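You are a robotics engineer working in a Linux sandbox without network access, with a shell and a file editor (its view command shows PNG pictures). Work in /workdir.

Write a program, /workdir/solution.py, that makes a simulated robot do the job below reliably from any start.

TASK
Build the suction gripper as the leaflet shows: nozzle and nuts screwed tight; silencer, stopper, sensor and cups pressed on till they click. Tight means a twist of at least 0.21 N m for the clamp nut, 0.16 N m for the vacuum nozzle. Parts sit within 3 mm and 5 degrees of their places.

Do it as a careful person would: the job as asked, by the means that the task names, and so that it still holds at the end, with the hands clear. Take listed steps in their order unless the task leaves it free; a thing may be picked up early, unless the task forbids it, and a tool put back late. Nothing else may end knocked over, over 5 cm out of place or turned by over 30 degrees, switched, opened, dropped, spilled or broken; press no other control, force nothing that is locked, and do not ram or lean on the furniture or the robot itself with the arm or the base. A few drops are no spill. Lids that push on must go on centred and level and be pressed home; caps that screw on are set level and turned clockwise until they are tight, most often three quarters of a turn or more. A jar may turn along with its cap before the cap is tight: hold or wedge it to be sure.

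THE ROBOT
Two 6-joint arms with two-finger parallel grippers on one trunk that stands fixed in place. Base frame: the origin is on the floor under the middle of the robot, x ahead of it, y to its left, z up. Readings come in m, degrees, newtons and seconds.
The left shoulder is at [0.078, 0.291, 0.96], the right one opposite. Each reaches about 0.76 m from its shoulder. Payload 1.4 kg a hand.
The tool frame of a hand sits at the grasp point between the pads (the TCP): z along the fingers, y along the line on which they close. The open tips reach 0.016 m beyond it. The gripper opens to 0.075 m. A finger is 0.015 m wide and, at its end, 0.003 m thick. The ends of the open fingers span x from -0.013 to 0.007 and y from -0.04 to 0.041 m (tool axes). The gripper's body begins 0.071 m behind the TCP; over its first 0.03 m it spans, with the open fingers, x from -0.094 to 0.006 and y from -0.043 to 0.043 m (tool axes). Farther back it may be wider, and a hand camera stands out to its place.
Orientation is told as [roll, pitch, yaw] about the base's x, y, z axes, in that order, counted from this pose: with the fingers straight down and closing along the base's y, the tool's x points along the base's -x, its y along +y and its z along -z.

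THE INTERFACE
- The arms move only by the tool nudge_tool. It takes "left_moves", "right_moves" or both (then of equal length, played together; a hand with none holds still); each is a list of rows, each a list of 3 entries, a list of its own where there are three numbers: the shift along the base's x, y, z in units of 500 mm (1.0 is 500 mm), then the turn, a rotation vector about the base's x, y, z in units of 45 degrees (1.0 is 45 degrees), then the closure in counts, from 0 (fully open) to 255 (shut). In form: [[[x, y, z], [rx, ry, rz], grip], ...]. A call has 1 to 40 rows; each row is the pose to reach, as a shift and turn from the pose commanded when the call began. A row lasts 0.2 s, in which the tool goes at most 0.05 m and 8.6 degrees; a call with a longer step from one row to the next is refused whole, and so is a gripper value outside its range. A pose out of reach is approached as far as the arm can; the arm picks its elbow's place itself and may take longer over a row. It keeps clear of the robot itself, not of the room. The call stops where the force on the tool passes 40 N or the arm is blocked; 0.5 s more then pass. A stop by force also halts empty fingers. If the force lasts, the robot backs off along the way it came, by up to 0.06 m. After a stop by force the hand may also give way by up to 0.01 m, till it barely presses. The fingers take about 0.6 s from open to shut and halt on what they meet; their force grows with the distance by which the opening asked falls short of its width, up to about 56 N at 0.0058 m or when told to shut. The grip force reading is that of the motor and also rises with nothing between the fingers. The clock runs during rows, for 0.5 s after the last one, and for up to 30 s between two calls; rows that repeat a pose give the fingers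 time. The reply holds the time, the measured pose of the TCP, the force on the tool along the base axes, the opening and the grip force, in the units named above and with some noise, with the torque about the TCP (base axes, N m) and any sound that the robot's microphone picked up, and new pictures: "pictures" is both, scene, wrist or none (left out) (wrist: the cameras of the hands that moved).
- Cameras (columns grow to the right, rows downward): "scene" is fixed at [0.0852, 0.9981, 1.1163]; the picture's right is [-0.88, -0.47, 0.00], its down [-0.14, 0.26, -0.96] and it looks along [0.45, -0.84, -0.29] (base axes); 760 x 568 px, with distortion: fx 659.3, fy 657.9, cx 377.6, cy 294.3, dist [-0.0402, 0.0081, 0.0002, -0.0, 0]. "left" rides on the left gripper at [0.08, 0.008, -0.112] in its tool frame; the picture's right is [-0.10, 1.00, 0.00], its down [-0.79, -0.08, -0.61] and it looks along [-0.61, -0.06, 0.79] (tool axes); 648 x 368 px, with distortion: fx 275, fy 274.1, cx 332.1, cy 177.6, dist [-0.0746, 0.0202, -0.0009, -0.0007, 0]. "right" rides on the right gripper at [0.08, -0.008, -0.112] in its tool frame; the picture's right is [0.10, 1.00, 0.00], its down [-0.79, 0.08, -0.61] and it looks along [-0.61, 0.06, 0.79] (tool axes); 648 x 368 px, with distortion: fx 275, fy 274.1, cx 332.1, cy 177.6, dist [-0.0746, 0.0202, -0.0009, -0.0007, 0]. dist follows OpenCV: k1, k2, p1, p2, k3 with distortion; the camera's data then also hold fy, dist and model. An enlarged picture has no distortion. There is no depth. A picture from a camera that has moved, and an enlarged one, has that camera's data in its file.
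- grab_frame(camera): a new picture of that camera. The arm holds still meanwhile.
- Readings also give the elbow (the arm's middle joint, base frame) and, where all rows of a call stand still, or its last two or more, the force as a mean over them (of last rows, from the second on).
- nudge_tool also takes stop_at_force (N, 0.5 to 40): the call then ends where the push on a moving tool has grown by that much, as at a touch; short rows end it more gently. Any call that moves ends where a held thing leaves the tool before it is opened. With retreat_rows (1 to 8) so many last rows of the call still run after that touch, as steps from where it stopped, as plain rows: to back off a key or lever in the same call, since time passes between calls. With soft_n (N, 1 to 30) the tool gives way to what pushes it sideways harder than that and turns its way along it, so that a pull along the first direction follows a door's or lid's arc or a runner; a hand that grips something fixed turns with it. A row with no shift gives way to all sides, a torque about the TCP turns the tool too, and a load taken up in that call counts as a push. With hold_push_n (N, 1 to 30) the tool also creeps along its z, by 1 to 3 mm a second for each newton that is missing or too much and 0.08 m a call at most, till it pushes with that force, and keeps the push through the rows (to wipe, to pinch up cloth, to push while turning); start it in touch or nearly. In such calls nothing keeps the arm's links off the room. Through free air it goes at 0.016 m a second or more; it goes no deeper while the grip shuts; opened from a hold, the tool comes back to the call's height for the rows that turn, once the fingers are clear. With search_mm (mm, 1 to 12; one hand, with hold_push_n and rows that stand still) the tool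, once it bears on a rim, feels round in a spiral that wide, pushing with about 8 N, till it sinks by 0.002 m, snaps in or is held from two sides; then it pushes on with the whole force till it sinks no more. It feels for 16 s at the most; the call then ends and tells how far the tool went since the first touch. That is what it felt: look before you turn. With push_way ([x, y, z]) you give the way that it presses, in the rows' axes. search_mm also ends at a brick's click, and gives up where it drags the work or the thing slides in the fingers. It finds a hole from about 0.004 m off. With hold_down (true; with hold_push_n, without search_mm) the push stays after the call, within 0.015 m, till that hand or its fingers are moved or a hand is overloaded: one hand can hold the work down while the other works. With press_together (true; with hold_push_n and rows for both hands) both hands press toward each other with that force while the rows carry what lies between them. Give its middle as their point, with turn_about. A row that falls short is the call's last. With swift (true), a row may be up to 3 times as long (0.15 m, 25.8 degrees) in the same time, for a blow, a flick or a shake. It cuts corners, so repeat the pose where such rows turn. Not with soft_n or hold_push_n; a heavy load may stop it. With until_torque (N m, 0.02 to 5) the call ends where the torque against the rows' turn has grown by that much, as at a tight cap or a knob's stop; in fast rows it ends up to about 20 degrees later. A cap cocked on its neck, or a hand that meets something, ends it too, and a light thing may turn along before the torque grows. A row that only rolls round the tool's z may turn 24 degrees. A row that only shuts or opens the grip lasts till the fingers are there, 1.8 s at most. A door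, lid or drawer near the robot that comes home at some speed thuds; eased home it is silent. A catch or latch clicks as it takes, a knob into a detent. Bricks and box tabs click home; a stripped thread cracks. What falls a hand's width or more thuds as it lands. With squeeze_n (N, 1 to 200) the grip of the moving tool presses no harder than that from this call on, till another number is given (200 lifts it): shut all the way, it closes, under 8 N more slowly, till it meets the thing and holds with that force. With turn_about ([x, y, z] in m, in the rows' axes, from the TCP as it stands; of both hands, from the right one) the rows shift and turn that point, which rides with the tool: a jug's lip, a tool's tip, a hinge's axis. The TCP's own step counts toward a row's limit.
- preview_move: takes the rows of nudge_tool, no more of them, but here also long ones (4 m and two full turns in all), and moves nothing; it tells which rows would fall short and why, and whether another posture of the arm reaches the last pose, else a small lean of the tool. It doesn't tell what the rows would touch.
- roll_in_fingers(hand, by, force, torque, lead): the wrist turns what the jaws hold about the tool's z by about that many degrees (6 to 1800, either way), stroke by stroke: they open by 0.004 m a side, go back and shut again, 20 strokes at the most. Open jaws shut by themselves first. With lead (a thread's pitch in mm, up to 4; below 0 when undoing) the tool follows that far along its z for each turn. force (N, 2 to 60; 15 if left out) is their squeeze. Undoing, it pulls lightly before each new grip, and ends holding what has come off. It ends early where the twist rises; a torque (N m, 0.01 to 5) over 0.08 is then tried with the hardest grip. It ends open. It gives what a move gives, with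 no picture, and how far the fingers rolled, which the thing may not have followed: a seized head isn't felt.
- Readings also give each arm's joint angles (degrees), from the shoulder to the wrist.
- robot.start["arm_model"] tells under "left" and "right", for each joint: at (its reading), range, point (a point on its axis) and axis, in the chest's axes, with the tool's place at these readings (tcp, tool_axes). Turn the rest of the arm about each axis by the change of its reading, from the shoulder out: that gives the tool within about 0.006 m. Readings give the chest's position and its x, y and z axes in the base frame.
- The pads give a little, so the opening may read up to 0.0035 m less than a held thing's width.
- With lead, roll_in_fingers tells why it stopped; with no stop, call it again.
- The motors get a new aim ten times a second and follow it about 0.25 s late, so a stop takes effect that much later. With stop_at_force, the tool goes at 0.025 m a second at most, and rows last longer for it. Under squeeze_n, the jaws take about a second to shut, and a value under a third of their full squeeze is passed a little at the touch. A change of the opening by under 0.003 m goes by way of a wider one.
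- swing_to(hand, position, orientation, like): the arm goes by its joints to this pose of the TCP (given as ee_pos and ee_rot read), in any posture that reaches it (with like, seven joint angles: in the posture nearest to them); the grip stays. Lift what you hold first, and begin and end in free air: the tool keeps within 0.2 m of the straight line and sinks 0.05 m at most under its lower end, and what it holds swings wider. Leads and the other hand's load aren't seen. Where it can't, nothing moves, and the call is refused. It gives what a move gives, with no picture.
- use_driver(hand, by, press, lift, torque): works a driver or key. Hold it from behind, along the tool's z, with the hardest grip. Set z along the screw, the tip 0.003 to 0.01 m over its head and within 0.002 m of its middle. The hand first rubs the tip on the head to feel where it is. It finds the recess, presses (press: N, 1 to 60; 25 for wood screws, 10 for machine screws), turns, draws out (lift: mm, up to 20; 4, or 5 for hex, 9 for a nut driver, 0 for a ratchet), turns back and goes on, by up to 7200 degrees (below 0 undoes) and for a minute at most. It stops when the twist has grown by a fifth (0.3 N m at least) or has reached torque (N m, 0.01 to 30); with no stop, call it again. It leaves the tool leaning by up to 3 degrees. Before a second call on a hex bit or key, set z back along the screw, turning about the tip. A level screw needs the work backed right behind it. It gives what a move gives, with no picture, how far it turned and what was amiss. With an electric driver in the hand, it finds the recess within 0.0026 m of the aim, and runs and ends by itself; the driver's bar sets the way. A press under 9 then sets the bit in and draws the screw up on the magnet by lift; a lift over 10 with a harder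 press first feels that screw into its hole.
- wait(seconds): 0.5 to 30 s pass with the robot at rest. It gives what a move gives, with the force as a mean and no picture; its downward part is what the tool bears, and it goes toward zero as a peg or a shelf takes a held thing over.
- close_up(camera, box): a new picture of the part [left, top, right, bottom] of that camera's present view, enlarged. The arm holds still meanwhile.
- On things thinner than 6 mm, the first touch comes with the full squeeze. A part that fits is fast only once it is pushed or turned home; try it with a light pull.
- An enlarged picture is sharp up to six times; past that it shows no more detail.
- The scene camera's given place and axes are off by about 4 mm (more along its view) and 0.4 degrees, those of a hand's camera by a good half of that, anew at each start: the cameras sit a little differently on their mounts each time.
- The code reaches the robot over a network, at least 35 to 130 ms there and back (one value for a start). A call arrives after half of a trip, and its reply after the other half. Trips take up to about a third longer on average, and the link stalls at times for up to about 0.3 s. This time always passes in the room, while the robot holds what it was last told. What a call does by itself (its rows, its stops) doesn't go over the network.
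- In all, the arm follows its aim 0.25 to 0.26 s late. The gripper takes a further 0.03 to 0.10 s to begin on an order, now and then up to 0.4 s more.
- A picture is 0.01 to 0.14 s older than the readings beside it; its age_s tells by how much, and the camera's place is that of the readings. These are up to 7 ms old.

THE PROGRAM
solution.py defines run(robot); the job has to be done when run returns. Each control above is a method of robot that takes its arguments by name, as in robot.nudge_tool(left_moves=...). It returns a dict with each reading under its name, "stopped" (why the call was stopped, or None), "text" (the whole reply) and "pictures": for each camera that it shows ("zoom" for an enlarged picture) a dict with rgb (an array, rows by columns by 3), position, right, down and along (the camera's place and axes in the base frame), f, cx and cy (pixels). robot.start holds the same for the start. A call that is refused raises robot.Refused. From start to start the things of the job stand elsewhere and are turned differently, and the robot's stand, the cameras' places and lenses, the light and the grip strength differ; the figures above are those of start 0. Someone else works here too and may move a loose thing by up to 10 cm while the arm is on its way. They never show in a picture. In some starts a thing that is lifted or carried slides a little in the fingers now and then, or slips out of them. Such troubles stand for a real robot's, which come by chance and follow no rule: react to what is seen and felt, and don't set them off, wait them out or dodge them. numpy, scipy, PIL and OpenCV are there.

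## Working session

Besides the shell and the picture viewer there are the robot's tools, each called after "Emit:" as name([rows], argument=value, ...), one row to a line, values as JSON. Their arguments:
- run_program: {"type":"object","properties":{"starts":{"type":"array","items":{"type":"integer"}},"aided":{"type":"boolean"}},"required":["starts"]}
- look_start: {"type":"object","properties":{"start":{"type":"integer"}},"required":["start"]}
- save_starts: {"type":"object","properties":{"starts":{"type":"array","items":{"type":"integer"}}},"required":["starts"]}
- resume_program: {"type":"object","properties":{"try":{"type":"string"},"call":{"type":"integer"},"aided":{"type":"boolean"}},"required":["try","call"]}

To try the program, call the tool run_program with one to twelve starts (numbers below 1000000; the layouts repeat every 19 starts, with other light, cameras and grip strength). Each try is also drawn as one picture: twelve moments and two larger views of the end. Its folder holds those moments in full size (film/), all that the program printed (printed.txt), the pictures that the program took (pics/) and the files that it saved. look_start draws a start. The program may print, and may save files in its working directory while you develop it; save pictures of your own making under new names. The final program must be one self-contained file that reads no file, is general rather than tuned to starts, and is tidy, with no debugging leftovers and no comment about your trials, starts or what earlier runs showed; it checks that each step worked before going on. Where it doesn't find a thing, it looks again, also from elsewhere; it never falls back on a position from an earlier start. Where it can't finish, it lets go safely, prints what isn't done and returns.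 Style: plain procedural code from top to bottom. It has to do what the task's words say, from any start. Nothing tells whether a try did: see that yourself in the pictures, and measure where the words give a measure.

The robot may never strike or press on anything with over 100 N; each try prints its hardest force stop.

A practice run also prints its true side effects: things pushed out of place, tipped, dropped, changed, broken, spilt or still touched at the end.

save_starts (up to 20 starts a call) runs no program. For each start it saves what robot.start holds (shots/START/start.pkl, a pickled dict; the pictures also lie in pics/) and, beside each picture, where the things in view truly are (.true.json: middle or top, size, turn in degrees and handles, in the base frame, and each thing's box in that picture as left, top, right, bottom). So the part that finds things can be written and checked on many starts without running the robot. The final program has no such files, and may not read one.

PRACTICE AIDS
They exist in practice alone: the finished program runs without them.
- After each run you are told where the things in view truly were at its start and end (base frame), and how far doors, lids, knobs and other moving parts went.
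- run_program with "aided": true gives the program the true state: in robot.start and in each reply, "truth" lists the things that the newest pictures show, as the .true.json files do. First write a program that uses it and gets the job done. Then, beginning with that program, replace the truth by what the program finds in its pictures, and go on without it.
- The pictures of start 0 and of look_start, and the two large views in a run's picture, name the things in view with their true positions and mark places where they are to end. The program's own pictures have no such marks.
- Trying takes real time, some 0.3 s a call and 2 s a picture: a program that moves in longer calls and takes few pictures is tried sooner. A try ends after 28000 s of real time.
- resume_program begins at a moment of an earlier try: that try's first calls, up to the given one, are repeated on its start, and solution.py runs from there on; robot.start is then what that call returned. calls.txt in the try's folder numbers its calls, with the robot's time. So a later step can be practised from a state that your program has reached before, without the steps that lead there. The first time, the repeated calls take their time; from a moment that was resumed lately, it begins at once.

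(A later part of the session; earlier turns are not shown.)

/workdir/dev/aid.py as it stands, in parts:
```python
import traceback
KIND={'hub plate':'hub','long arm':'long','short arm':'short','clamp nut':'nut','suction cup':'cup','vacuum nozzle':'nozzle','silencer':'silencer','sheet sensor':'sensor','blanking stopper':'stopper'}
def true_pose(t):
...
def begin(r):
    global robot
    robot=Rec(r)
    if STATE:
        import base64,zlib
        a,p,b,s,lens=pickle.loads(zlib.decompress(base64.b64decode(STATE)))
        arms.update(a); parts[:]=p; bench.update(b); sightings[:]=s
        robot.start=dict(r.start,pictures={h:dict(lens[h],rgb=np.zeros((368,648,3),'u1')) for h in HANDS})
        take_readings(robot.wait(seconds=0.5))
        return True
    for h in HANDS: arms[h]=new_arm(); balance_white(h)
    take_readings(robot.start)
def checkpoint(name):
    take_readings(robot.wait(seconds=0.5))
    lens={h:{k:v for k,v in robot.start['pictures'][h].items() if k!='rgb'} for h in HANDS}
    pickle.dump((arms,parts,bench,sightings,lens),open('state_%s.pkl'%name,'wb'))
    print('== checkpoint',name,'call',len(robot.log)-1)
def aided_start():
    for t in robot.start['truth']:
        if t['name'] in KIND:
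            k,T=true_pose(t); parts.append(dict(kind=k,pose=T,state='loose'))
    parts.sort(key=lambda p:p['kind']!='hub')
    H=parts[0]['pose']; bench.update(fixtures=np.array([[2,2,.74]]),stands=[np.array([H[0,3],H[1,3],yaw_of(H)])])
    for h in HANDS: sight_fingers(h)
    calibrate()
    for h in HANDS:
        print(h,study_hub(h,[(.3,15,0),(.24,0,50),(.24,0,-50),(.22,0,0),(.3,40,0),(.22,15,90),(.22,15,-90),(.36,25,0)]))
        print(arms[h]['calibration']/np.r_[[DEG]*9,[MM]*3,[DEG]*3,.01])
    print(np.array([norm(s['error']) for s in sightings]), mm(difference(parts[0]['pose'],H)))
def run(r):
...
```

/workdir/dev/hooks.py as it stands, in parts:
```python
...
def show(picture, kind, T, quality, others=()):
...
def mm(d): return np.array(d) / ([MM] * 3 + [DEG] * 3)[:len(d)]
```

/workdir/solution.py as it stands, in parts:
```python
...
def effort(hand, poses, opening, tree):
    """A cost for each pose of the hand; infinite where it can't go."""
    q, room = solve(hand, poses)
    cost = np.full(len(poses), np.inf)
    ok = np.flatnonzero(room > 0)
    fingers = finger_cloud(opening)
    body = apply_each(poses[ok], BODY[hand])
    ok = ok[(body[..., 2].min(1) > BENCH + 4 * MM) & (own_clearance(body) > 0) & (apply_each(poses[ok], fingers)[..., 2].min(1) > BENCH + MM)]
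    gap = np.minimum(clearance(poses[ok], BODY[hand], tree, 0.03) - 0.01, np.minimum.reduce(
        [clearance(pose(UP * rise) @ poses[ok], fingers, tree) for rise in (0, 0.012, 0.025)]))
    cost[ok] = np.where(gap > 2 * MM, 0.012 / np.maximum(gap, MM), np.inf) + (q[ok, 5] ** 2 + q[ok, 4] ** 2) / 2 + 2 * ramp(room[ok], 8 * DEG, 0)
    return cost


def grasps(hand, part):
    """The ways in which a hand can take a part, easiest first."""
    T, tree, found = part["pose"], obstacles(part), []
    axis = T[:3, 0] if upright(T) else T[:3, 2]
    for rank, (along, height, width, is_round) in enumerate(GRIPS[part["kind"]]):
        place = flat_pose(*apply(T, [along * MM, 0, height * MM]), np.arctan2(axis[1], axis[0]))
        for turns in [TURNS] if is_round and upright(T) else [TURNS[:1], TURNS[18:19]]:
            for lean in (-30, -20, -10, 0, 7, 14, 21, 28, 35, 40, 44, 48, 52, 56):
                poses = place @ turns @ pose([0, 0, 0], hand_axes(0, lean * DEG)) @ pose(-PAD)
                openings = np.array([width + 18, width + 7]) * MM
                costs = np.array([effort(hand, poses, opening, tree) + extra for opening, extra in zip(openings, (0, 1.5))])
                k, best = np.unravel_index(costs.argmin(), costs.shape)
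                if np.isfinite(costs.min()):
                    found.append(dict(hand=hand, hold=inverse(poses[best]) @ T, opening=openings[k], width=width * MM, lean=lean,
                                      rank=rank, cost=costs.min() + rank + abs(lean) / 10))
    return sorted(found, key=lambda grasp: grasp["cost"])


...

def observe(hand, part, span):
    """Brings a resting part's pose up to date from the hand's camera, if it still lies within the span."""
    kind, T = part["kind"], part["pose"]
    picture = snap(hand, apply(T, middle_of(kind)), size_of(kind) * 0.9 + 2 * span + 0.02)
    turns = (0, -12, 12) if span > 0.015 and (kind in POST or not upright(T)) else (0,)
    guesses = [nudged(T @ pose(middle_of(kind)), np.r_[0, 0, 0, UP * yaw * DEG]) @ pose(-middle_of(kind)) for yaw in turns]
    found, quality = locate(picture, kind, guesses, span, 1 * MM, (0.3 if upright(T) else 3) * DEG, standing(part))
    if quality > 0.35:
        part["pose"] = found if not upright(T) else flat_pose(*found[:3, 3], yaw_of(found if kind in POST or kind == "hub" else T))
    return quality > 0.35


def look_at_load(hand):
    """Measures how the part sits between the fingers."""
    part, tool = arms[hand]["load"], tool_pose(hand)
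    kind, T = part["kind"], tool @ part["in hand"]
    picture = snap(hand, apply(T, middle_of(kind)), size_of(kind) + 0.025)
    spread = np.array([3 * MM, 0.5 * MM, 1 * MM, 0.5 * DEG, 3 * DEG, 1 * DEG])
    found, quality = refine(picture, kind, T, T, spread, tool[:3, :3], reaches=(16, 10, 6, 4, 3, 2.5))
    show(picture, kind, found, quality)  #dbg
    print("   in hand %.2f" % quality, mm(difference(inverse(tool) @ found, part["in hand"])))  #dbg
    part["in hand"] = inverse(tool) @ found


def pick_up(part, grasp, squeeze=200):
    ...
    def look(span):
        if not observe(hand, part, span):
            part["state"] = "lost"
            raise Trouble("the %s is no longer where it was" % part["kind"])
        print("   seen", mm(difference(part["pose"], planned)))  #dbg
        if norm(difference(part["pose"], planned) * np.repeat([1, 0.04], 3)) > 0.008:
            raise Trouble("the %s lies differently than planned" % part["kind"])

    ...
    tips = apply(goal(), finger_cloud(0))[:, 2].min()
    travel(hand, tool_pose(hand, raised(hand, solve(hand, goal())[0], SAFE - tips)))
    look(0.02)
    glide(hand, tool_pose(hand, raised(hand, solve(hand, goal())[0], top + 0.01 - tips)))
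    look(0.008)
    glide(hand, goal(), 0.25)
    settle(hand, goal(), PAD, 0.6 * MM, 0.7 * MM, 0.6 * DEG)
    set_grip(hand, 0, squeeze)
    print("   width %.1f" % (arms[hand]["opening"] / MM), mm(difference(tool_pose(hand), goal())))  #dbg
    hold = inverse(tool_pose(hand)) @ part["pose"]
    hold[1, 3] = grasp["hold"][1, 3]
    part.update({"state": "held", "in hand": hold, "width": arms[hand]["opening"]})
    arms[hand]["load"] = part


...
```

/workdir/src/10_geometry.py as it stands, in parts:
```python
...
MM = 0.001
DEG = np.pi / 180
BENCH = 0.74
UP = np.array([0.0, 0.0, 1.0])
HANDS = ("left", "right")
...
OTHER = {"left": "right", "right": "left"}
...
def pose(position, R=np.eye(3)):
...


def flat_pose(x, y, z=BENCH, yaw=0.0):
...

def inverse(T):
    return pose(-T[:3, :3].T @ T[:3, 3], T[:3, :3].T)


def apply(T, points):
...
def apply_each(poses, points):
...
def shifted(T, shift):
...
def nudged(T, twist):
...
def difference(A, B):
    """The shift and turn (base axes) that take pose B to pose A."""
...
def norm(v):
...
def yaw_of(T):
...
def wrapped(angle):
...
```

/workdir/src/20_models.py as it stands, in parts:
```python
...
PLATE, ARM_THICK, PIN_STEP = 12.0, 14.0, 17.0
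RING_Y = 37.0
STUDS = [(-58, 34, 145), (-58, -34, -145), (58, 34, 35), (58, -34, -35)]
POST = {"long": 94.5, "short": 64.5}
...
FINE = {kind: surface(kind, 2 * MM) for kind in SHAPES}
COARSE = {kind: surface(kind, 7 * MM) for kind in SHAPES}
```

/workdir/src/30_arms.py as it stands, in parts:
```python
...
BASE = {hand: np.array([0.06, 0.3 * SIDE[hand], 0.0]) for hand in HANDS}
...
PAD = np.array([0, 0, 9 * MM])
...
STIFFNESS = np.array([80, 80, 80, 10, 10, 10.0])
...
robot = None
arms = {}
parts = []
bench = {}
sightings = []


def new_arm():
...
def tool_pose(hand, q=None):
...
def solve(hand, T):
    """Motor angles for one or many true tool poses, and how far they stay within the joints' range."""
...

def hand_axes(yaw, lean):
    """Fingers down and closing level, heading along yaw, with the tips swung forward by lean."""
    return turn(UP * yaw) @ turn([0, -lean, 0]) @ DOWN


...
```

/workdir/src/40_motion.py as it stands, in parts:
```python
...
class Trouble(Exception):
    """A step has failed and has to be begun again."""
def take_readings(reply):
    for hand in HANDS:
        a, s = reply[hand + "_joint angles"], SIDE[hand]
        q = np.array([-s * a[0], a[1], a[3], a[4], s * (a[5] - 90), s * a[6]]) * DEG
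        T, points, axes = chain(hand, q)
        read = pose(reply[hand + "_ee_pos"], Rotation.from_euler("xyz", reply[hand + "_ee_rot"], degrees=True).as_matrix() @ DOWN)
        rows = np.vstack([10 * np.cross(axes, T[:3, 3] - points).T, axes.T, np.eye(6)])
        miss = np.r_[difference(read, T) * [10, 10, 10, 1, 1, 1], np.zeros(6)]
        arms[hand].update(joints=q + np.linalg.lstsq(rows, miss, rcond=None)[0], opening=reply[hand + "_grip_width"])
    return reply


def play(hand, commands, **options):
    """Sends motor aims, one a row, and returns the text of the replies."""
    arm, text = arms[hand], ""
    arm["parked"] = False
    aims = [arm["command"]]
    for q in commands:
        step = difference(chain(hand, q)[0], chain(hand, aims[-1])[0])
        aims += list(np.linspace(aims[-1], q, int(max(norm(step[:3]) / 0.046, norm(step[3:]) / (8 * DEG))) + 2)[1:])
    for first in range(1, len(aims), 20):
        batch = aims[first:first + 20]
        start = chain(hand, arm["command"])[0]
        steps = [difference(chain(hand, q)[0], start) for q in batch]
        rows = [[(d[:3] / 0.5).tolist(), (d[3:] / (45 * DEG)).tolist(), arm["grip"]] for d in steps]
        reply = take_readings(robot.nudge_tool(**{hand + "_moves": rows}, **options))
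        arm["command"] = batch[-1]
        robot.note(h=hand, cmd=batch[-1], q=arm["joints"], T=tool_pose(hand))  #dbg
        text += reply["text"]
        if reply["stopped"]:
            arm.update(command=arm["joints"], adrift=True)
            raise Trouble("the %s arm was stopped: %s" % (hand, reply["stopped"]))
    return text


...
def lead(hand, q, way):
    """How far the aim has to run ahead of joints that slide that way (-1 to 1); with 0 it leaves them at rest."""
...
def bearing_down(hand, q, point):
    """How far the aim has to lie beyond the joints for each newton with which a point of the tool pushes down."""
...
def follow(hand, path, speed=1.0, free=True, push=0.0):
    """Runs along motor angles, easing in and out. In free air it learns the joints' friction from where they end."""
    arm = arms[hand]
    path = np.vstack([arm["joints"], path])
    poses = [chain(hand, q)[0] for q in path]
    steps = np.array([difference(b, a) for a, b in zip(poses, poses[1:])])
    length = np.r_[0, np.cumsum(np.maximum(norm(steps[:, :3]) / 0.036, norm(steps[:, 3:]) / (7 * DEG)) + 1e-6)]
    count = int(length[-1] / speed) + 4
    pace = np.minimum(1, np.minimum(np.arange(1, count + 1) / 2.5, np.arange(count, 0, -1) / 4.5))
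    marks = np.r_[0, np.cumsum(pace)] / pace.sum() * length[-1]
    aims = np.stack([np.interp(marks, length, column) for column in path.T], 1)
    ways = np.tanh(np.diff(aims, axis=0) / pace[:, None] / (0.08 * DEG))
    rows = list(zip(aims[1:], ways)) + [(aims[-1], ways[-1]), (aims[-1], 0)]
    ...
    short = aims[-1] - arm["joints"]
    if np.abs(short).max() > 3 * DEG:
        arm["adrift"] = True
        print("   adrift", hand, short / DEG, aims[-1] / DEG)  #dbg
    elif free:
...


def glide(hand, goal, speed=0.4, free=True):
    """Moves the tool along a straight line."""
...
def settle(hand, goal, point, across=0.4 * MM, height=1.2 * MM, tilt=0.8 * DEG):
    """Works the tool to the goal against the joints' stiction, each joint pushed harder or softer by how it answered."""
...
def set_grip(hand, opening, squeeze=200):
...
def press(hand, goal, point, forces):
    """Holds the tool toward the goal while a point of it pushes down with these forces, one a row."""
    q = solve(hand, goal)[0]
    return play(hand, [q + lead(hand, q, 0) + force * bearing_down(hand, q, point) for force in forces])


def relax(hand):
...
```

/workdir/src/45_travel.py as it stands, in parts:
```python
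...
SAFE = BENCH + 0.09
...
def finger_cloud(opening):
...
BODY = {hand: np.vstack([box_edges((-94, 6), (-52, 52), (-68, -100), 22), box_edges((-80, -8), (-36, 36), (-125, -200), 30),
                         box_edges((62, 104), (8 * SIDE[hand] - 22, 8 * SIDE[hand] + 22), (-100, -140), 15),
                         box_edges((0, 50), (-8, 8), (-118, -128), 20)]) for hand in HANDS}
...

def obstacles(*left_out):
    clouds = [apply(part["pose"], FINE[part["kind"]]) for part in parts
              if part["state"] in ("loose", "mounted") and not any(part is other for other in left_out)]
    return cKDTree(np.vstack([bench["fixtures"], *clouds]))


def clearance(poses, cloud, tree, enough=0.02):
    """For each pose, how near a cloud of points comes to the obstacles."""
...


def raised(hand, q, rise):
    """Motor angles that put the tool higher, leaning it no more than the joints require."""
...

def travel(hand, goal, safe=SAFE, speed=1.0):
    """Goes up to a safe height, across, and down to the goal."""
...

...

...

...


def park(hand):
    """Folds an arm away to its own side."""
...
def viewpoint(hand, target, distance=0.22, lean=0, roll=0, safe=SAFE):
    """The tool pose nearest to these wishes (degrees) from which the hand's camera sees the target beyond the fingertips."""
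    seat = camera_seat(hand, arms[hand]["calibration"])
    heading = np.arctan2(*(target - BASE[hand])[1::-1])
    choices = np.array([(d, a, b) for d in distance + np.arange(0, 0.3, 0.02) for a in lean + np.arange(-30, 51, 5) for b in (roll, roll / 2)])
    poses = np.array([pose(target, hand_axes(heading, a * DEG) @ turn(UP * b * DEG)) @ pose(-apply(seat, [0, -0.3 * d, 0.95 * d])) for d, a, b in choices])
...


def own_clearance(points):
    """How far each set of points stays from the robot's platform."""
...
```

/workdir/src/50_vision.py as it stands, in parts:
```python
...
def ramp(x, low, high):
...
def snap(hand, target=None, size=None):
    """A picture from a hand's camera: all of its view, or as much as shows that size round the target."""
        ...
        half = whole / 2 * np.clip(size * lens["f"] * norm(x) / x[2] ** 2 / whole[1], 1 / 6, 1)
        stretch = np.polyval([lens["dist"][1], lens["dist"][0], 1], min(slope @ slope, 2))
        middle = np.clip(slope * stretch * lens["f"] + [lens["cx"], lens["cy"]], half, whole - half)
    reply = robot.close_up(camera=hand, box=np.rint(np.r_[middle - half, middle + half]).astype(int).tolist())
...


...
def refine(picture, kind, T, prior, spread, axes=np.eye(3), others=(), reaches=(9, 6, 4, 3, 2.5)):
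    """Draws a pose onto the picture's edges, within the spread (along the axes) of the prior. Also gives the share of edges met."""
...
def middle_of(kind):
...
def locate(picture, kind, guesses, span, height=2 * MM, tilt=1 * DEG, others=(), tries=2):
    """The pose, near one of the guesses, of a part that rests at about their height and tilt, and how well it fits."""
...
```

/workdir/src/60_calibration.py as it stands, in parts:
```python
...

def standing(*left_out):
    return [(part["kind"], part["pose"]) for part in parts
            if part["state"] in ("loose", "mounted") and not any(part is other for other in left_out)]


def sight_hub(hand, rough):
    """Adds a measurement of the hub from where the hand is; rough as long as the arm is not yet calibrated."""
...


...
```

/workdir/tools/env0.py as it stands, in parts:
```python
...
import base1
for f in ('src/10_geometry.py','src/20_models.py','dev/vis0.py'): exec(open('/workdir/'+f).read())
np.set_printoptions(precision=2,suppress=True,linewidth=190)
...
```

View /tmp/m.png

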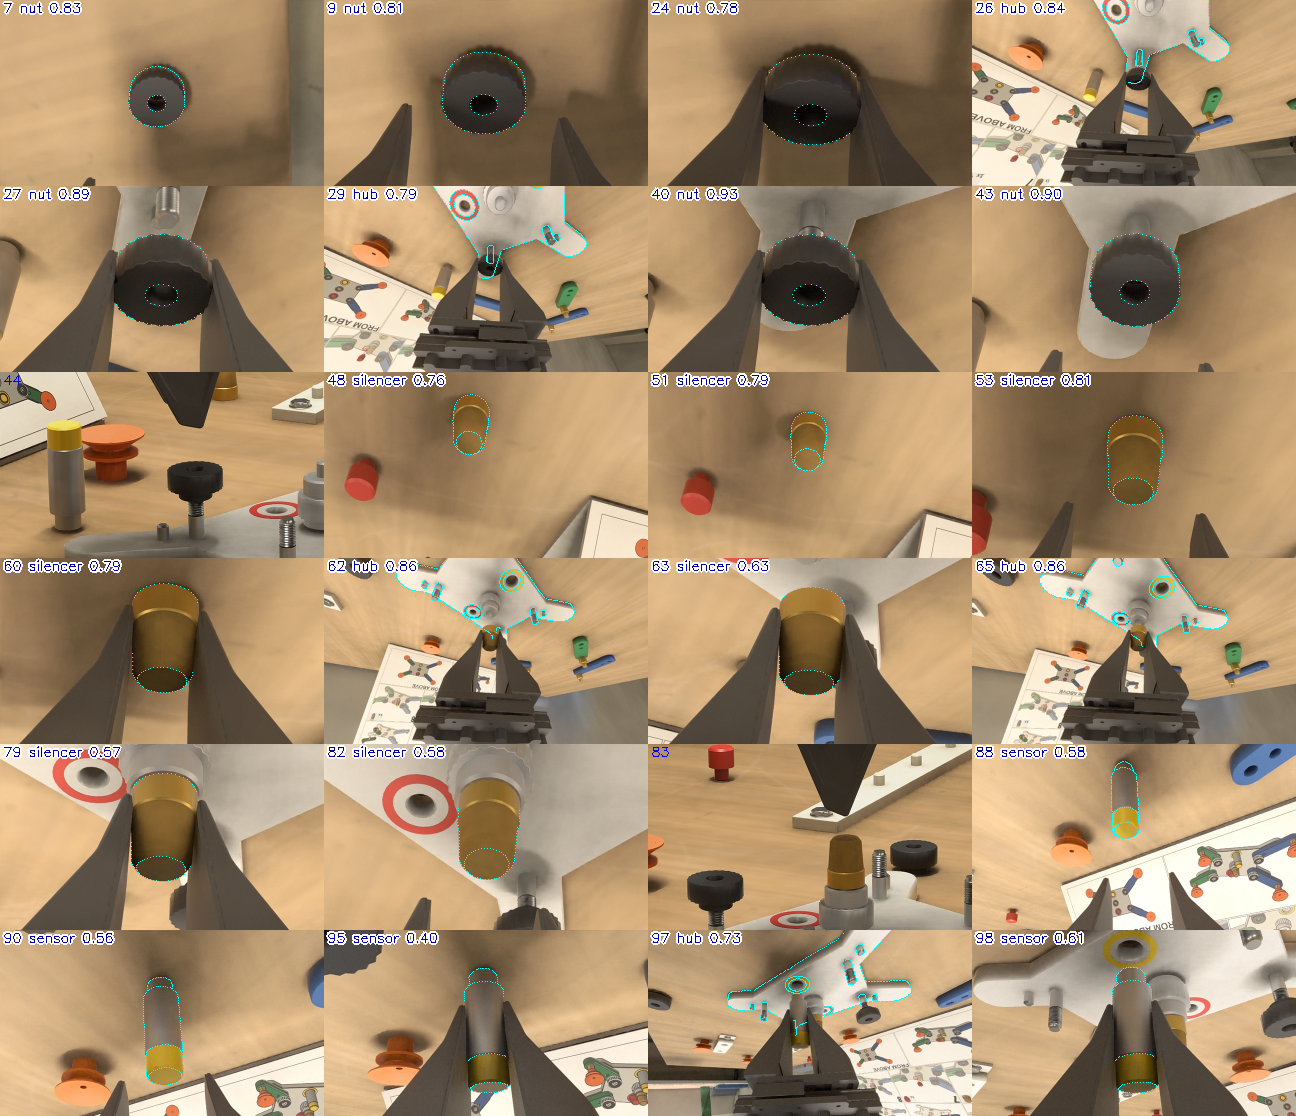

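```bash
cd /workdir && python3 - <<'E'
s=open('src/40_motion.py').read()
s=s.replace('"""Sends motor aims, one a row, and returns the text of the replies."""\n    arm, text = arms[hand], ""','"""Sends motor aims, one a row."""\n    arm = arms[hand]')
s=s.replace('        text += reply["text"]\n','').replace('''reply["stopped"]))
    return text
''','''reply["stopped"]))
''')
s=s.replace('''opening=reply[hand + "_grip_width"])
    return reply''','''opening=reply[hand + "_grip_width"])
    if reply.get("heard"):
        sounds.append(str(reply["heard"]))
        log("heard", reply["heard"])  #dbg
    return reply''')
s=s.replace("    return play(hand, ","    play(hand, ").replace('print("   adrift"','log("adrift"')
open('src/40_motion.py','w').write(s)
s=open('src/30_arms.py').read().replace("sightings = []\n","sightings = []\nsounds = []\n"); open('src/30_arms.py','w').write(s)
s=open('src/60_calibration.py').read()
s=s.replace('''    return [(part["kind"], part["pose"]) for part in parts
            if part["state"] in ("loose", "mounted") and not any(part is other for other in left_out)]''','''    """Kind and pose of all parts that rest somewhere."""
    return [(part["kind"], part["pose"]) for part in parts
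            if part["state"] not in ("held", "lost") and not any(part is other for other in left_out)]''')
a=s.index('def standing');b=s.index('def sight_hub'); standing=s[a:b]; s=s[:a]+s[b:]
open('src/60_calibration.py','w').write(s)
s=open('src/45_travel.py').read()
a=s.index('def obstacles');b=s.index('def clearance')
s=s[:a]+standing+'''def obstacles(*left_out):
    return cKDTree(np.vstack([bench["fixtures"]] + [apply(T, FINE[kind]) for kind, T in standing(*left_out)]))


'''+s[b:]
s=s.replace('''def travel(hand''','''def above(hand, T, rise):
    return tool_pose(hand, raised(hand, solve(hand, T)[0], rise))


def travel(hand''')
s=s.replace("    heading = np.arctan2(*(target - BASE[hand])[1::-1])\n","    heading = bearing(hand, target)\n")
open('src/45_travel.py','w').write(s)
s=open('src/30_arms.py').read()
s=s.replace('def hand_axes','''def bearing(hand, point):
    return np.arctan2(point[..., 1] - BASE[hand][1], point[..., 0] - BASE[hand][0])


def stretch(hand, point):
    return norm(point[..., :2] - BASE[hand][:2])


def nearer_hand(point):
    return "left" if point[1] > 0 else "right"


def hand_axes''')
open('src/30_arms.py','w').write(s)
s=open('src/50_vision.py').read().replace("stretch = np.polyval","distortion = np.polyval").replace("slope * stretch *","slope * distortion *"); open('src/50_vision.py','w').write(s)
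s=open('src/10_geometry.py').read()
s=s.replace('def inverse(T)','''def flat_poses(places, yaws):
    """Poses on the bench for every pairing of a place (x, y) with a yaw."""
    poses = np.tile([flat_pose(0, 0, BENCH, yaw) for yaw in yaws], (len(places), 1, 1))
    poses[:, :2, 3] = np.repeat(places, len(yaws), axis=0)
    return poses


def lattice(xs, ys):
    return np.stack(np.meshgrid(xs, ys, indexing="ij"), -1).reshape(-1, 2)


def inverse(T)''')
open('src/10_geometry.py','w').write(s)
E
cat >> dev/hooks.py <<'E'
def log(*a):
    r=[l[2] for l in robot.log[-6:] if 't' in l[2]]
    with open('trace.txt','a') as f: print(len(robot.log)-1,'%.0fs'%(r[-1]['t'] if r else 0),*a,file=f)
E
cat > src/70_survey.py <<'E'


# ---------------------------------------------------------------- finding things on the bench

CELL = 0.004
MAP_X, MAP_Y = np.arange(0.1, 1.0, CELL), np.arange(-0.85, 0.85, CELL)


def room_at(points):
    """How far points on the bench are from its edge and from what is fixed on it."""
    i = np.clip(np.rint((points[..., 0] - MAP_X[0]) / CELL), 0, len(MAP_X) - 1).astype(int)
    j = np.clip(np.rint((points[..., 1] - MAP_Y[0]) / CELL), 0, len(MAP_Y) - 1).astype(int)
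    return bench["room"][i, j]
E
cat > src/80_handling.py <<'E'


# ---------------------------------------------------------------- picking up and putting down

# Where the pads may take each part, best first (mm): along it, height, width there, and whether it is round there.
GRIPS = {"nut": [(0, 10, 27.4, True)], "nozzle": [(0, 11, 27.2, True)], "silencer": [(0, 13, 18.4, True)],
         "stopper": [(0, 20, 18, True)], "cup": [(0, 22, 40, True)], "sensor": [(0, 28, 19, True), (0, 42, 19, True)],
         "long": [(18, 9.5, 25.5, False), (50, 9.5, 25.5, False), (POST["long"], 24, 14, True)],
         "short": [(18, 9.5, 25.5, False), (POST["short"], 24, 14, True)]}
TURNS = np.array([flat_pose(0, 0, 0, yaw) for yaw in np.arange(0, 360, 10) * DEG])
LEANS = (-30, -20, -10, 0, 7, 14, 21, 28, 35, 40, 44, 48, 52, 56)


def upright(T):
    return T[2, 2] > np.cos(15 * DEG)


def pinch(lean):
    """The tool's pose for a grip at the origin, heading along x. A leaning hand grips nearer to its tips."""
    return pose([0, 0, 0], hand_axes(0, lean * DEG)) @ pose(-PAD - ramp(lean, 0, 35) * np.array([2, 0, 2.5]) * MM)


def effort(hand, poses, opening, tree):
    """A cost for each pose of the hand; infinite where it can't go."""
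    q, room = solve(hand, poses)
    cost = np.full(len(poses), np.inf)
    ok = np.flatnonzero(room > 0)
    fingers = finger_cloud(opening)
    body, tips = apply_each(poses[ok], BODY[hand]), apply_each(poses[ok], fingers)
    ok = ok[(body[..., 2].min(1) > BENCH + 4 * MM) & (tips[..., 2].min(1) > BENCH + MM) & (own_clearance(body) > 0)]
    gaps = [clearance(pose(UP * rise) @ poses[ok], fingers, tree) for rise in (0, 0.012, 0.025)]
    gap = np.min(gaps + [clearance(poses[ok], BODY[hand], tree, 0.03) - 0.01], axis=0)
    cost[ok] = np.where(gap > 2 * MM, 0.012 / np.maximum(gap, MM), np.inf) + norm(q[ok, 4:]) ** 2 / 2 + 2 * ramp(room[ok], 10 * DEG, 0)
    return cost


def grasps(hand, part):
    """The ways in which a hand can take a part, easiest first."""
    T, tree, found = part["pose"], obstacles(part), []
    axis = T[:3, 0] if upright(T) or part["kind"] in POST else T[:3, 2]
    for rank, (along, height, width, is_round) in enumerate(GRIPS[part["kind"]]):
        place = flat_pose(*apply(T, [along * MM, 0, height * MM]), np.arctan2(axis[1], axis[0]))
        place[2, 3] = max(place[2, 3], BENCH + 9 * MM)
        openings = np.array([width + 18, width + 7]) * MM
        for turns in [TURNS] if is_round and upright(T) else [TURNS[:1], TURNS[18:19]]:
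            for lean in LEANS:
                poses = place @ turns @ pinch(lean)
                costs = np.array([effort(hand, poses, opening, tree) + extra for opening, extra in zip(openings, (0, 1.5))])
                k, best = np.unravel_index(costs.argmin(), costs.shape)
                if np.isfinite(costs.min()):
                    found.append(dict(hand=hand, hold=inverse(poses[best]) @ T, opening=openings[k], width=width * MM, lean=lean,
                                      rank=rank, cost=costs.min() + rank + abs(lean) / 10))
    return sorted(found, key=lambda grasp: grasp["cost"])


def size_of(kind):
    return np.ptp(FINE[kind], axis=0).max()


def observe(hand, part, span):
    """Brings a resting part's pose up to date from the hand's camera, if it still lies within the span."""
    kind, T, load = part["kind"], part["pose"], arms[hand]["load"]
    picture = snap(hand, apply(T, middle_of(kind)), min(size_of(kind), 0.16) + 2 * span + 0.015)
    turns = (0, -10, 10) if span > 0.009 and (kind in POST or kind == "hub" or not upright(T)) else (0,)
    guesses = [nudged(T @ pose(middle_of(kind)), np.r_[0, 0, 0, UP * yaw * DEG]) @ pose(-middle_of(kind)) for yaw in turns]
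    others = standing(part) + ([(load["kind"], tool_pose(hand) @ load["in hand"])] if load else [])
    found, quality = locate(picture, kind, guesses, span, 1 * MM, (0.3 if upright(T) else 3) * DEG, others)
    log("  seen %s %.2f" % (kind, quality), mm(difference(found, T)))  #dbg
    if quality > 0.35:
        part["pose"] = found if not upright(T) else flat_pose(*found[:3, 3], yaw_of(found if kind in POST or kind == "hub" else T))
    return quality > 0.35


def look_at_load(hand):
    """Measures how the part sits between the fingers."""
    part, tool = arms[hand]["load"], tool_pose(hand)
    kind, T = part["kind"], tool @ part["in hand"]
    if arms[hand]["opening"] < 0.55 * part["width"]:
        raise Trouble("the %s is not between the fingers" % kind)
    picture = snap(hand, apply(T, middle_of(kind)), size_of(kind) + 0.025)
    spread = np.array([3 * MM, 0.5 * MM, 1 * MM, 0.5 * DEG, 3 * DEG, 1 * DEG])
    found, quality = refine(picture, kind, T, T, spread, tool[:3, :3], reaches=(16, 10, 6, 4, 3, 2.5))
    show(picture, kind, found, quality)  #dbg
    log("  in hand %.2f" % quality, mm(difference(inverse(tool) @ found, part["in hand"])))  #dbg
    part["in hand"] = inverse(tool) @ found


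def pick_up(part, grasp):
    hand, planned = grasp["hand"], part["pose"]

    def goal():
        return part["pose"] @ inverse(grasp["hold"])

    def look(span):
        if not observe(hand, part, span):
            part["state"] = "lost"
            raise Trouble("the %s is no longer where it was" % part["kind"])
        if norm(difference(part["pose"], planned) * np.repeat([1, 0.04], 3)) > 0.008:
            raise Trouble("the %s lies differently than planned" % part["kind"])

    log("pick", part["kind"], planned[:3, 3], {k: grasp[k] for k in ("hand", "lean", "rank")}, "%.1f" % grasp["cost"])  #dbg
    park(OTHER[hand])
    set_grip(hand, grasp["opening"])
    top = apply(planned, FINE[part["kind"]])[:, 2].max()
    tips = apply(goal(), finger_cloud(0))[:, 2].min()
    travel(hand, above(hand, goal(), SAFE - tips))
    look(0.02)
    glide(hand, above(hand, goal(), top + 0.01 - tips))
    look(0.008)
    glide(hand, goal(), 0.25)
    settle(hand, goal(), PAD, 0.7 * MM, 1 * MM)
    set_grip(hand, 0)
    log("  width %.1f" % (arms[hand]["opening"] / MM), mm(difference(tool_pose(hand), goal())))  #dbg
    hold = inverse(tool_pose(hand)) @ part["pose"]
    hold[1, 3] = grasp["hold"][1, 3]
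    part.update({"state": "held", "in hand": hold, "width": grasp["width"]})
    arms[hand]["load"] = part


def withdraw(hand):
    T = tool_pose(hand)
    glide(hand, above(hand, T, 0.03), 0.3, free=False)
    glide(hand, above(hand, T, max(0.05, SAFE + 0.015 - T[2, 3])), 0.8)


def let_go(hand, state):
    part = arms[hand]["load"]
    relax(hand)
    part.update(state=state, pose=tool_pose(hand) @ part["in hand"])
    arms[hand]["load"] = None
    set_grip(hand, part["width"] + 0.011)
    withdraw(hand)


def put_down(hand, place):
    part = arms[hand]["load"]
    yaw = yaw_of(place @ inverse(part["in hand"]) @ flat_pose(0, 0, 0, np.pi / 2))

    def goal(rise):
        T = place @ inverse(part["in hand"])
        return shifted(place, UP * rise) @ flat_pose(0, 0, 0, yaw - yaw_of(T @ flat_pose(0, 0, 0, np.pi / 2))) @ inverse(part["in hand"])

    travel(hand, above(hand, goal(0), 0.025))
    look_at_load(hand)
    glide(hand, goal(0.003), 0.25, free=False)
    glide(hand, goal(-0.002), 0.15, free=False)
    let_go(hand, "loose")
    part["pose"] = place
    if not observe(hand, part, 0.015):
        part["state"] = "lost"
        raise Trouble("the %s did not stay where it was put" % part["kind"])


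def bring(part, takers):
    """Stands a part on a free spot, as handy as can be for one of the takers: (hand, its heading on an arm)."""
    kind, here = part["kind"], part["pose"][:3, 3]
    tree = obstacles(part)
    crowd = cKDTree(np.vstack([tree.data[::5, :2], bench["reserved"]]))
    places = flat_poses(lattice(np.arange(0.24, 0.7, 0.02), np.arange(-0.6, 0.6, 0.02)), np.arange(0, 360, 20) * DEG)
    spine = apply_each(places, np.outer(np.linspace(0, POST.get(kind, 0) * MM, 4), [1, 0, 0]))
    room = np.minimum(crowd.query(spine[..., :2])[0], room_at(spine)).min(1) - FINE[kind][:, 1].max()
    spots, yaws = places[:, :3, 3], np.arctan2(places[:, 1, 0], places[:, 0, 0])
    unhandy = np.min([200 * np.maximum(np.abs(stretch(hand, spots) - 0.36) - 0.08, 0)
                      + (kind in POST) * 10 * np.maximum(np.abs(wrapped(yaws + heading - bearing(hand, spots))) - 1.3, 0)
                      for hand, heading in takers], axis=0)
    cost = unhandy + 3 * norm(spots - here) + 3 * ramp(room, 0.055, 0.02) + np.where((room > 0.018), 0, np.inf)
    options = []
    for grasp in grasps("left", part) + grasps("right", part):
        poses = places @ inverse(grasp["hold"])
        ranked = np.argsort(np.where(solve(grasp["hand"], poses)[1] > 8 * DEG, cost, np.inf))[:200]
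        total = cost[ranked] + effort(grasp["hand"], poses[ranked], grasp["width"] + 0.011, tree) + 2 * grasp["cost"]
        options.append((total.min(), grasp, places[ranked[total.argmin()]]))
    total, grasp, place = min(options, key=lambda option: option[0], default=(np.inf, None, None))
    if not np.isfinite(total):
        raise Trouble("no hand can take the %s" % kind)
    log("bring", kind, "to", place[:2, 3], "%.0f cost %.1f" % (yaw_of(place) / DEG, total))  #dbg
    pick_up(part, grasp)
    put_down(grasp["hand"], place)
E
cat > src/90_assembly.py <<'E'


# ---------------------------------------------------------------- the leaflet's steps

def new_step(kind, x, y, z, yaw, depth, host=0):
    """A part's seat (mm, degrees) on the part of the host step, and how far it goes on from the first touch."""
    return dict(kind=kind, seat=flat_pose(x * MM, y * MM, z * MM, yaw * DEG), depth=depth * MM, host=host, part=None, done=False)


ARM_KINDS = ("long", "long", "short", "short")
STEPS = ([new_step("hub", 0, 0, 0, 0, 0), new_step("nozzle", 0, 0, PLATE, 0, 11)]
         + [new_step(kind, x, y, PLATE, yaw, 26) for kind, (x, y, yaw) in zip(ARM_KINDS, STUDS)]
         + [new_step("nut", x, y, PLATE + ARM_THICK, 0, 12) for x, y, _ in STUDS]
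         + [new_step("silencer", 0, 0, PLATE + 26, 0, 8.5), new_step("stopper", 0, RING_Y, 2, 0, 10), new_step("sensor", 0, -RING_Y, 2, 0, 10)]
         + [new_step("cup", POST[kind], 0, 30, 0, 10, host=2 + k) for k, kind in enumerate(ARM_KINDS)])
TIGHT = {"nozzle": 0.16, "nut": 0.21}
THREAD = 6.5 * MM
OUTSPREAD = np.vstack([COARSE["hub"]] + [apply(step["seat"], COARSE[step["kind"]]) for step in STEPS[2:6]])


def host_of(step):
    return STEPS[step["host"]]["part"]


def seat_of(step):
    return host_of(step)["pose"] @ step["seat"]


def footprint(points, step=0.014):
    return points[np.unique(np.floor(points[:, :2] / step), axis=0, return_index=True)[1]]


def hub_way(goal):
    start = parts[0]["pose"]
    return np.array([nudged(start, difference(goal, start) * share) for share in np.linspace(0, 1, 11)])


def hub_strain(stands):
    """How far hub poses are from letting an upright hand work at every stud; zero where they do with room to spare."""
    strain = np.zeros(len(stands))
    for step in STEPS[1:6]:
        seats = stands @ step["seat"]
        stud, end = seats[:, :3, 3], (seats @ pose([POST.get(step["kind"], 0) * MM, 0, 0]))[:, :3, 3]
        strain += np.min([ramp(np.abs(stretch(hand, stud) - 0.35), 0.1, 0.125) for hand in HANDS], axis=0) ** 2
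        strain += np.min([ramp(stretch(hand, end), 0.54, 0.6) for hand in HANDS], axis=0) ** 2
        strain += ramp(stud[:, 0], 0.31, 0.28) ** 2 + ramp(end[:, 0], 0.26, 0.22) ** 2
        if step["kind"] in POST:
            rooms = [solve(hand, seats @ flat_pose(0.018, 0, 0.05, yaw) @ pinch(0))[1] for hand in HANDS for yaw in (0, np.pi)]
            strain += ramp(np.max(rooms, axis=0), 8 * DEG, 0) ** 2
    return strain


def choose_stand():
    """The pose for the hub that suits the work and is reached with the least shifting of it and of other parts."""
    here = parts[0]["pose"]
    places = here[:2, 3] + lattice(np.arange(-16, 8), np.arange(-16, 17)) * 0.02
    yaws = np.arange(-90, 91, 15) * DEG
    stands = flat_poses(places, yaw_of(here) + yaws)
    strain = hub_strain(stands)
    shift = norm(stands[:, :2, 3] - here[:2, 3]) + 0.06 * np.abs(np.tile(yaws, len(places)))
    cost = 5 * strain + 100 * (strain >= 1) + 6 * shift + 1.5 * (shift > MM)
    cost += 100 * (room_at(apply_each(stands, footprint(OUTSPREAD, 0.025))).min(1) < 0.012)
    loose = [part for part in parts[1:] if part["state"] == "loose"]
    best = (np.inf, here, [], apply(here, footprint(OUTSPREAD))[:, :2])
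    for k in np.argsort(cost)[:900]:
        if cost[k] >= best[0]:
            break
        swept = apply_each(hub_way(stands[k]), footprint(COARSE["hub"]))
        area = np.vstack([*swept[1:], apply(stands[k], footprint(OUTSPREAD))])[:, :2]
        tree = cKDTree(area)
        in_way = [part for part in loose if tree.query(apply(part["pose"], COARSE[part["kind"]][::3])[:, :2])[0].min() < 0.022]
        total = cost[k] + len(in_way) + 100 * (room_at(swept[2:]).min() < 0.008)
        if total < best[0]:
            best = (total, stands[k], in_way, area)
    log("stand", best[1][:2, 3], "%.0f cost %.1f" % (yaw_of(best[1]) / DEG, best[0]), [part["kind"] for part in best[2]])  #dbg
    return best[1:]


def slide_hub(goal):
    """Takes the hub by its middle stud and slides it as far toward the goal as one grip allows."""
    hub, way, tree, options = parts[0], hub_way(goal), obstacles(parts[0]), []
    studs = cKDTree(apply(hub["pose"], FINE["hub"][(FINE["hub"][:, 2] > 0.014) & (norm(FINE["hub"][:, :2]) > 0.02)]))
    for hand in HANDS:
        for lean in LEANS[3:11]:
            holds = pose(UP * 21 * MM) @ TURNS @ pinch(lean)
            costs = effort(hand, (way[:, None] @ holds).reshape(-1, 4, 4), 0.024, tree).reshape(len(way), -1)
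            costs[0] += effort(hand, way[0] @ holds, 0.024, studs)
            costs = np.maximum.accumulate(costs)
            for hold, column in zip(holds, costs.T):
                count = np.isfinite(column).sum()
                if count > 1:
                    grasp = dict(hand=hand, hold=inverse(hold), opening=0.024, width=0.01, lean=lean, rank=0, cost=column[count - 1] + lean / 10)
                    options.append((grasp["cost"] - 2 * count, count, grasp))
    if not options:
        raise Trouble("no hand can take the hub")
    _, count, grasp = min(options, key=lambda option: option[0])
    hand = grasp["hand"]
    pick_up(hub, grasp)
    follow(hand, solve(hand, hub_way(goal)[:count] @ inverse(grasp["hold"]))[0], 0.3, free=False, push=-2)
    let_go(hand, "loose")
    hub["pose"] = flat_pose(*hub["pose"][:2, 3], BENCH, yaw_of(hub["pose"]))
    log("  slid", count, mm(difference(hub["pose"], goal)))  #dbg
    travel(hand, viewpoint(hand, hub["pose"][:3, 3], 0.26))
    if not observe(hand, hub, 0.03):
        hub["state"] = "lost"
        raise Trouble("the hub did not follow the hand")


def set_up_hub():
    """Brings the hub within reach of upright hands and clears the room that the gripper will take."""
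    for _ in range(6):
        goal, in_way, bench["reserved"] = choose_stand()
        for part in sorted(in_way, key=lambda part: part["pose"][0, 3]):
            bring(part, [(hand, heading) for hand in HANDS for heading in (0, np.pi)])
        if norm(difference(goal, parts[0]["pose"])) < 0.01:
            return
        slide_hub(goal)
    raise Trouble("the hub does not come to its place")


def approach(step, hand, hold, width, tree):
    """The easiest turn of a held part about its seat, and its cost."""
    turns = TURNS[:1] if step["kind"] in POST else TURNS
    poses = seat_of(step) @ turns @ inverse(hold)
    cost = effort(hand, pose(UP * 2 * MM) @ poses, width + 7 * MM, tree)
    cost[solve(hand, pose(UP * (step["depth"] + 0.008)) @ poses)[1] < 0] = np.inf
    return turns[cost.argmin()], cost.min()


def fetch(steps):
    """Picks up a part for one of these like steps, after standing it somewhere handier if need be."""
    kind = steps[0]["kind"]
    for _ in range(4):
        loose = [part for part in parts if part["kind"] == kind and part["state"] == "loose"]
        if not loose:
            raise Trouble("no %s is to be seen" % kind)
        options = []
        for part in loose:
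            tree = obstacles(part)
            for grasp in grasps("left", part) + grasps("right", part) if upright(part["pose"]) else []:
                if grasp["rank"] == 0 and 0 <= grasp["lean"] <= 28:
                    options += [(grasp["cost"] + approach(step, grasp["hand"], grasp["hold"], grasp["width"], tree)[1], step, part, grasp)
                                for step in steps]
        cost, step, part, grasp = min(options, key=lambda option: option[0], default=(np.inf, None, None, None))
        if np.isfinite(cost):
            pick_up(part, grasp)
            return step, grasp["hand"]
        step, part = min(((step, part) for step in steps for part in loose), key=lambda pair: norm((seat_of(pair[0]) - pair[1]["pose"])[:3, 3]))
        along, height, width, _ = GRIPS[kind][0]
        tree = obstacles(part)
        takers = [(hand, heading) for hand in HANDS for heading in (0, np.pi) for lean in (0, 14, 21)
                  if np.isfinite(approach(step, hand, inverse(flat_pose(along * MM, 0, height * MM, heading) @ pinch(lean)), width * MM, tree)[1])]
        if not takers:
            raise Trouble("no hand reaches the seat of the %s" % kind)
        bring(part, set(takers))
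    raise Trouble("the %s can't be brought to hand" % kind)


def wiggle(hand, goal, point, radius, force):
    """Stirs the tool about the goal while it bears down, so that a part which hangs on an edge slips on."""
    rows = []
    for k in range(19):
        swing = radius * np.sin(k * np.pi / 18) ** 0.5 * np.array([np.cos(k), np.sin(k), 0])
        q = solve(hand, nudged(goal, np.r_[swing, swing[1] * 3, -swing[0] * 3, radius * 8 * np.sin(k * np.pi / 6)]))[0]
        rows.append(q + lead(hand, q, 0) + force * bearing_down(hand, q, point))
    play(hand, rows)


def set_on(hand, step):
    """Lowers the held part onto its stud or into its hole, as far as it goes without force."""
    part, depth = arms[hand]["load"], step["depth"]
    rest = THREAD if step["kind"] in TIGHT else MM
    spin = approach(step, hand, part["in hand"], part["width"], obstacles())[0]

    def goal(rise):
        return shifted(seat_of(step), UP * rise) @ spin @ inverse(part["in hand"])

    def height():
        log("  at", mm(difference(tool_pose(hand) @ part["in hand"], seat_of(step) @ spin)))  #dbg
        return ((tool_pose(hand) @ part["in hand"]) - seat_of(step))[2, 3]

    def look(span):
        if not observe(hand, host_of(step), span):
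            raise Trouble("the seat of the %s is not where it was" % step["kind"])

    travel(hand, above(hand, goal(depth), 0.025))
    look_at_load(hand)
    look(0.015)
    for _ in range(3):
        glide(hand, goal(depth + 0.005), 0.25)
        look_at_load(hand)
        look(0.005)
        point = part["in hand"][:3, 3]
        settle(hand, goal(depth + 0.004), point)
        glide(hand, goal(depth - 0.006), 0.15, free=False)
        for radius in (0.004, 0.007):
            if height() > depth - 0.003:
                wiggle(hand, goal(depth - 0.003), point, radius, 2)
        if height() < depth - 0.0025:
            glide(hand, goal(rest - 0.004), 0.15, free=False)
            for radius, force in ((0.003, 3), (0.005, 4), (0.007, 6)):
                if height() > rest + 1.3 * MM:
                    wiggle(hand, goal(rest), point, radius, force)
            if height() < rest + 1.3 * MM:
                return goal(0)
        relax(hand)
    raise Trouble("the %s does not go on" % step["kind"])


def click_home(hand, goal):
    part = arms[hand]["load"]
    for force in (4, 8, 11, 14, 18, 22):
        press(hand, goal, part["in hand"][:3, 3], [force - 2, force, force])
        log("  press", force, mm(difference(tool_pose(hand), goal)))  #dbg
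        if any("snap" in sound or "click" in sound for sound in sounds):
            return
    relax(hand)
    raise Trouble("the %s did not click" % part["kind"])


def screw_tight(step):
    """Runs a nut down in strokes, gripped so lightly that the fingers slip once it bottoms; then tightens it, bearing down
    so that the bench holds the hub. The roll joint's lag behind its aim measures the twist."""
    part, kind = step["part"], step["kind"]
    _, level, width, _ = GRIPS[kind][0]
    hand = nearer_hand(seat_of(step)[:3, 3])
    arm, rise = arms[hand], THREAD

    def at(angle):
        stud = seat_of(step)[:3, 3]
        return flat_pose(*stud[:2], stud[2] + rise + (level + 0.5) * MM, bearing(hand, stud) + angle * DEG) @ pinch(0)

    def arc(start, end, count):
        return solve(hand, np.array([at(angle) for angle in np.linspace(start, end, count + 1)[1:]]))[0]

    def twist(start, end, force):
        path = arc(start, end, int(abs(end - start) / 7) + 1)
        play(hand, [q + lead(hand, q, 0) + force * bearing_down(hand, q, PAD) for q in [*path, path[-1]]])
        return (arm["joints"] - arm["command"] + lead(hand, arm["joints"], -1))[5] * STIFFNESS[5]

    def look():
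        if not observe(hand, parts[0], 0.012):
            raise Trouble("the hub is not where it was")
        T = shifted(seat_of(step), UP * rise)
        picture = snap(hand, apply(T, middle_of(kind)), 0.06)
        part["pose"], quality = refine(picture, kind, T, T, [0.3 * MM, 0.3 * MM, 3 * MM, 0.005, 0.005, 0.005], reaches=(12, 8, 5, 3, 2.5))
        show(picture, kind, part["pose"], quality)  #dbg
        log("  rise %.1f q %.2f" % ((part["pose"] - seat_of(step))[2, 3] / MM, quality))  #dbg
        return np.clip((part["pose"] - seat_of(step))[2, 3], 0, THREAD)

    park(OTHER[hand])
    set_grip(hand, (width + 12) * MM)
    travel(hand, above(hand, at(100), 0.035))
    rise = look()
    glide(hand, at(100), 0.3)
    snug = False
    for stroke in range(16):
        rise, angle, felt = look(), 100, 0
        settle(hand, at(100), PAD, 0.8 * MM, 1.2 * MM, 1.2 * DEG)
        trace = []  #dbg
        if snug:
            set_grip(hand, 0)
            press(hand, at(100), PAD, [5, 10, 15, 20])
            while angle > 60 and felt < 2:
                torque = twist(angle, angle - 3, 20)
                trace.append(torque)  #dbg
                felt = felt + 1 if torque > TIGHT[kind] + 0.13 else 0
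                angle -= 3
            relax(hand)
        else:
            set_grip(hand, 0, 10)
            while angle > -100 and felt < 1:
                turn_by = 100 if rise > 2.5 * MM else 25
                torque = twist(angle, angle - turn_by, 3 if rise > THREAD - MM else 1)
                trace.append(torque)  #dbg
                felt += torque > 0.065 and rise < 2 * MM
                angle -= turn_by
        log("  stroke", stroke, snug, np.array(trace))  #dbg
        set_grip(hand, (width + 12) * MM)
        if snug and felt == 2:
            withdraw(hand)
            return
        snug = felt > 0 or rise < 0.5 * MM and not snug
        follow(hand, arc(angle, 100, 20))
    raise Trouble("the %s does not come tight" % kind)


def mount(kind):
    """Does one of the open steps for this kind of part."""
    steps = [step for step in STEPS if step["kind"] == kind and not step["done"]]
    step = next((step for step in steps if step["part"]), None)
    if step is None:
        step, hand = fetch(steps)
        part = arms[hand]["load"]
        sounds.clear()
        goal = set_on(hand, step)
        if kind not in TIGHT and kind not in POST:
            click_home(hand, goal)
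        step["part"] = part
        let_go(hand, "mounted")
        part["pose"] = shifted(seat_of(step), UP * THREAD * (kind in TIGHT))
        observe(hand, part, 0.005)
    if kind in TIGHT:
        screw_tight(step)
        step["part"]["pose"] = seat_of(step)
    step["done"] = True
E
python3 - <<'E'
s=open('/workdir/src/80_handling.py').read()
s=s.replace('''    if quality > 0.35:
        part["pose"] = found if not upright(T) else flat_pose(*found[:3, 3], yaw_of(found if kind in POST or kind == "hub" else T))
''','''    if quality > 0.35:
        relocate(part, found if not upright(T) else flat_pose(*found[:3, 3], yaw_of(found if kind in POST or kind == "hub" else T)))
''').replace('def observe(','''def relocate(part, T):
    """Notes a part's new pose; what is mounted moves with the hub."""
    for other in parts if part["kind"] == "hub" else []:
        if other["state"] == "mounted":
            other["pose"] = T @ inverse(part["pose"]) @ other["pose"]
    part["pose"] = T


def observe(''')
open('/workdir/src/80_handling.py','w').write(s)
s=open('/workdir/dev/aid.py').read()
s=s.replace("    print('== checkpoint',name,'call',len(robot.log)-1)","    log('== checkpoint',name)")
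s=s.replace("pickle.dump((arms,parts,bench,sightings,lens)","pickle.dump((arms,parts,bench,sightings,lens,STEPS)").replace("a,p,b,s,lens=","a,p,b,s,lens,st=").replace("        arms.update(a);","        for x,y in zip(STEPS,st): x.update(part=y['part'],done=y['done'])\n        arms.update(a);")
s=s.replace("print(h,study","log(h,study").replace("print(arms[h]['cal","log(arms[h]['cal").replace("print(np.array([norm","log(np.array([norm")
open('/workdir/dev/aid.py','w').write(s)
E
cat > dev/e1.py <<'E'
def again(f,*a):
    for i in range(4):
        try: return f(*a)
        except Trouble as e:
            log('TROUBLE',e)
            if 'differently' not in str(e): raise
def experiment(resumed):
    if not resumed:
        aided_start(); STEPS[0]['part']=parts[0]
        parts.append(dict(kind='stopper',pose=flat_pose(.68,-.348),state='loose'))
        bench['room']=np.clip(np.minimum(MAP_X[:,None]-.22,MAP_Y[None]+.2)+0*MAP_Y,0,1)
        checkpoint('cal'); again(set_up_hub); checkpoint('hub')
    for k,st in enumerate(STEPS[1:],1):
        if sum(s['done'] for s in STEPS[1:])<k: again(mount,st['kind']); checkpoint('%d'%k)
E
python3 tools/build.py dev/aid.py dev/e1.py
```

```text
(no output)
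```

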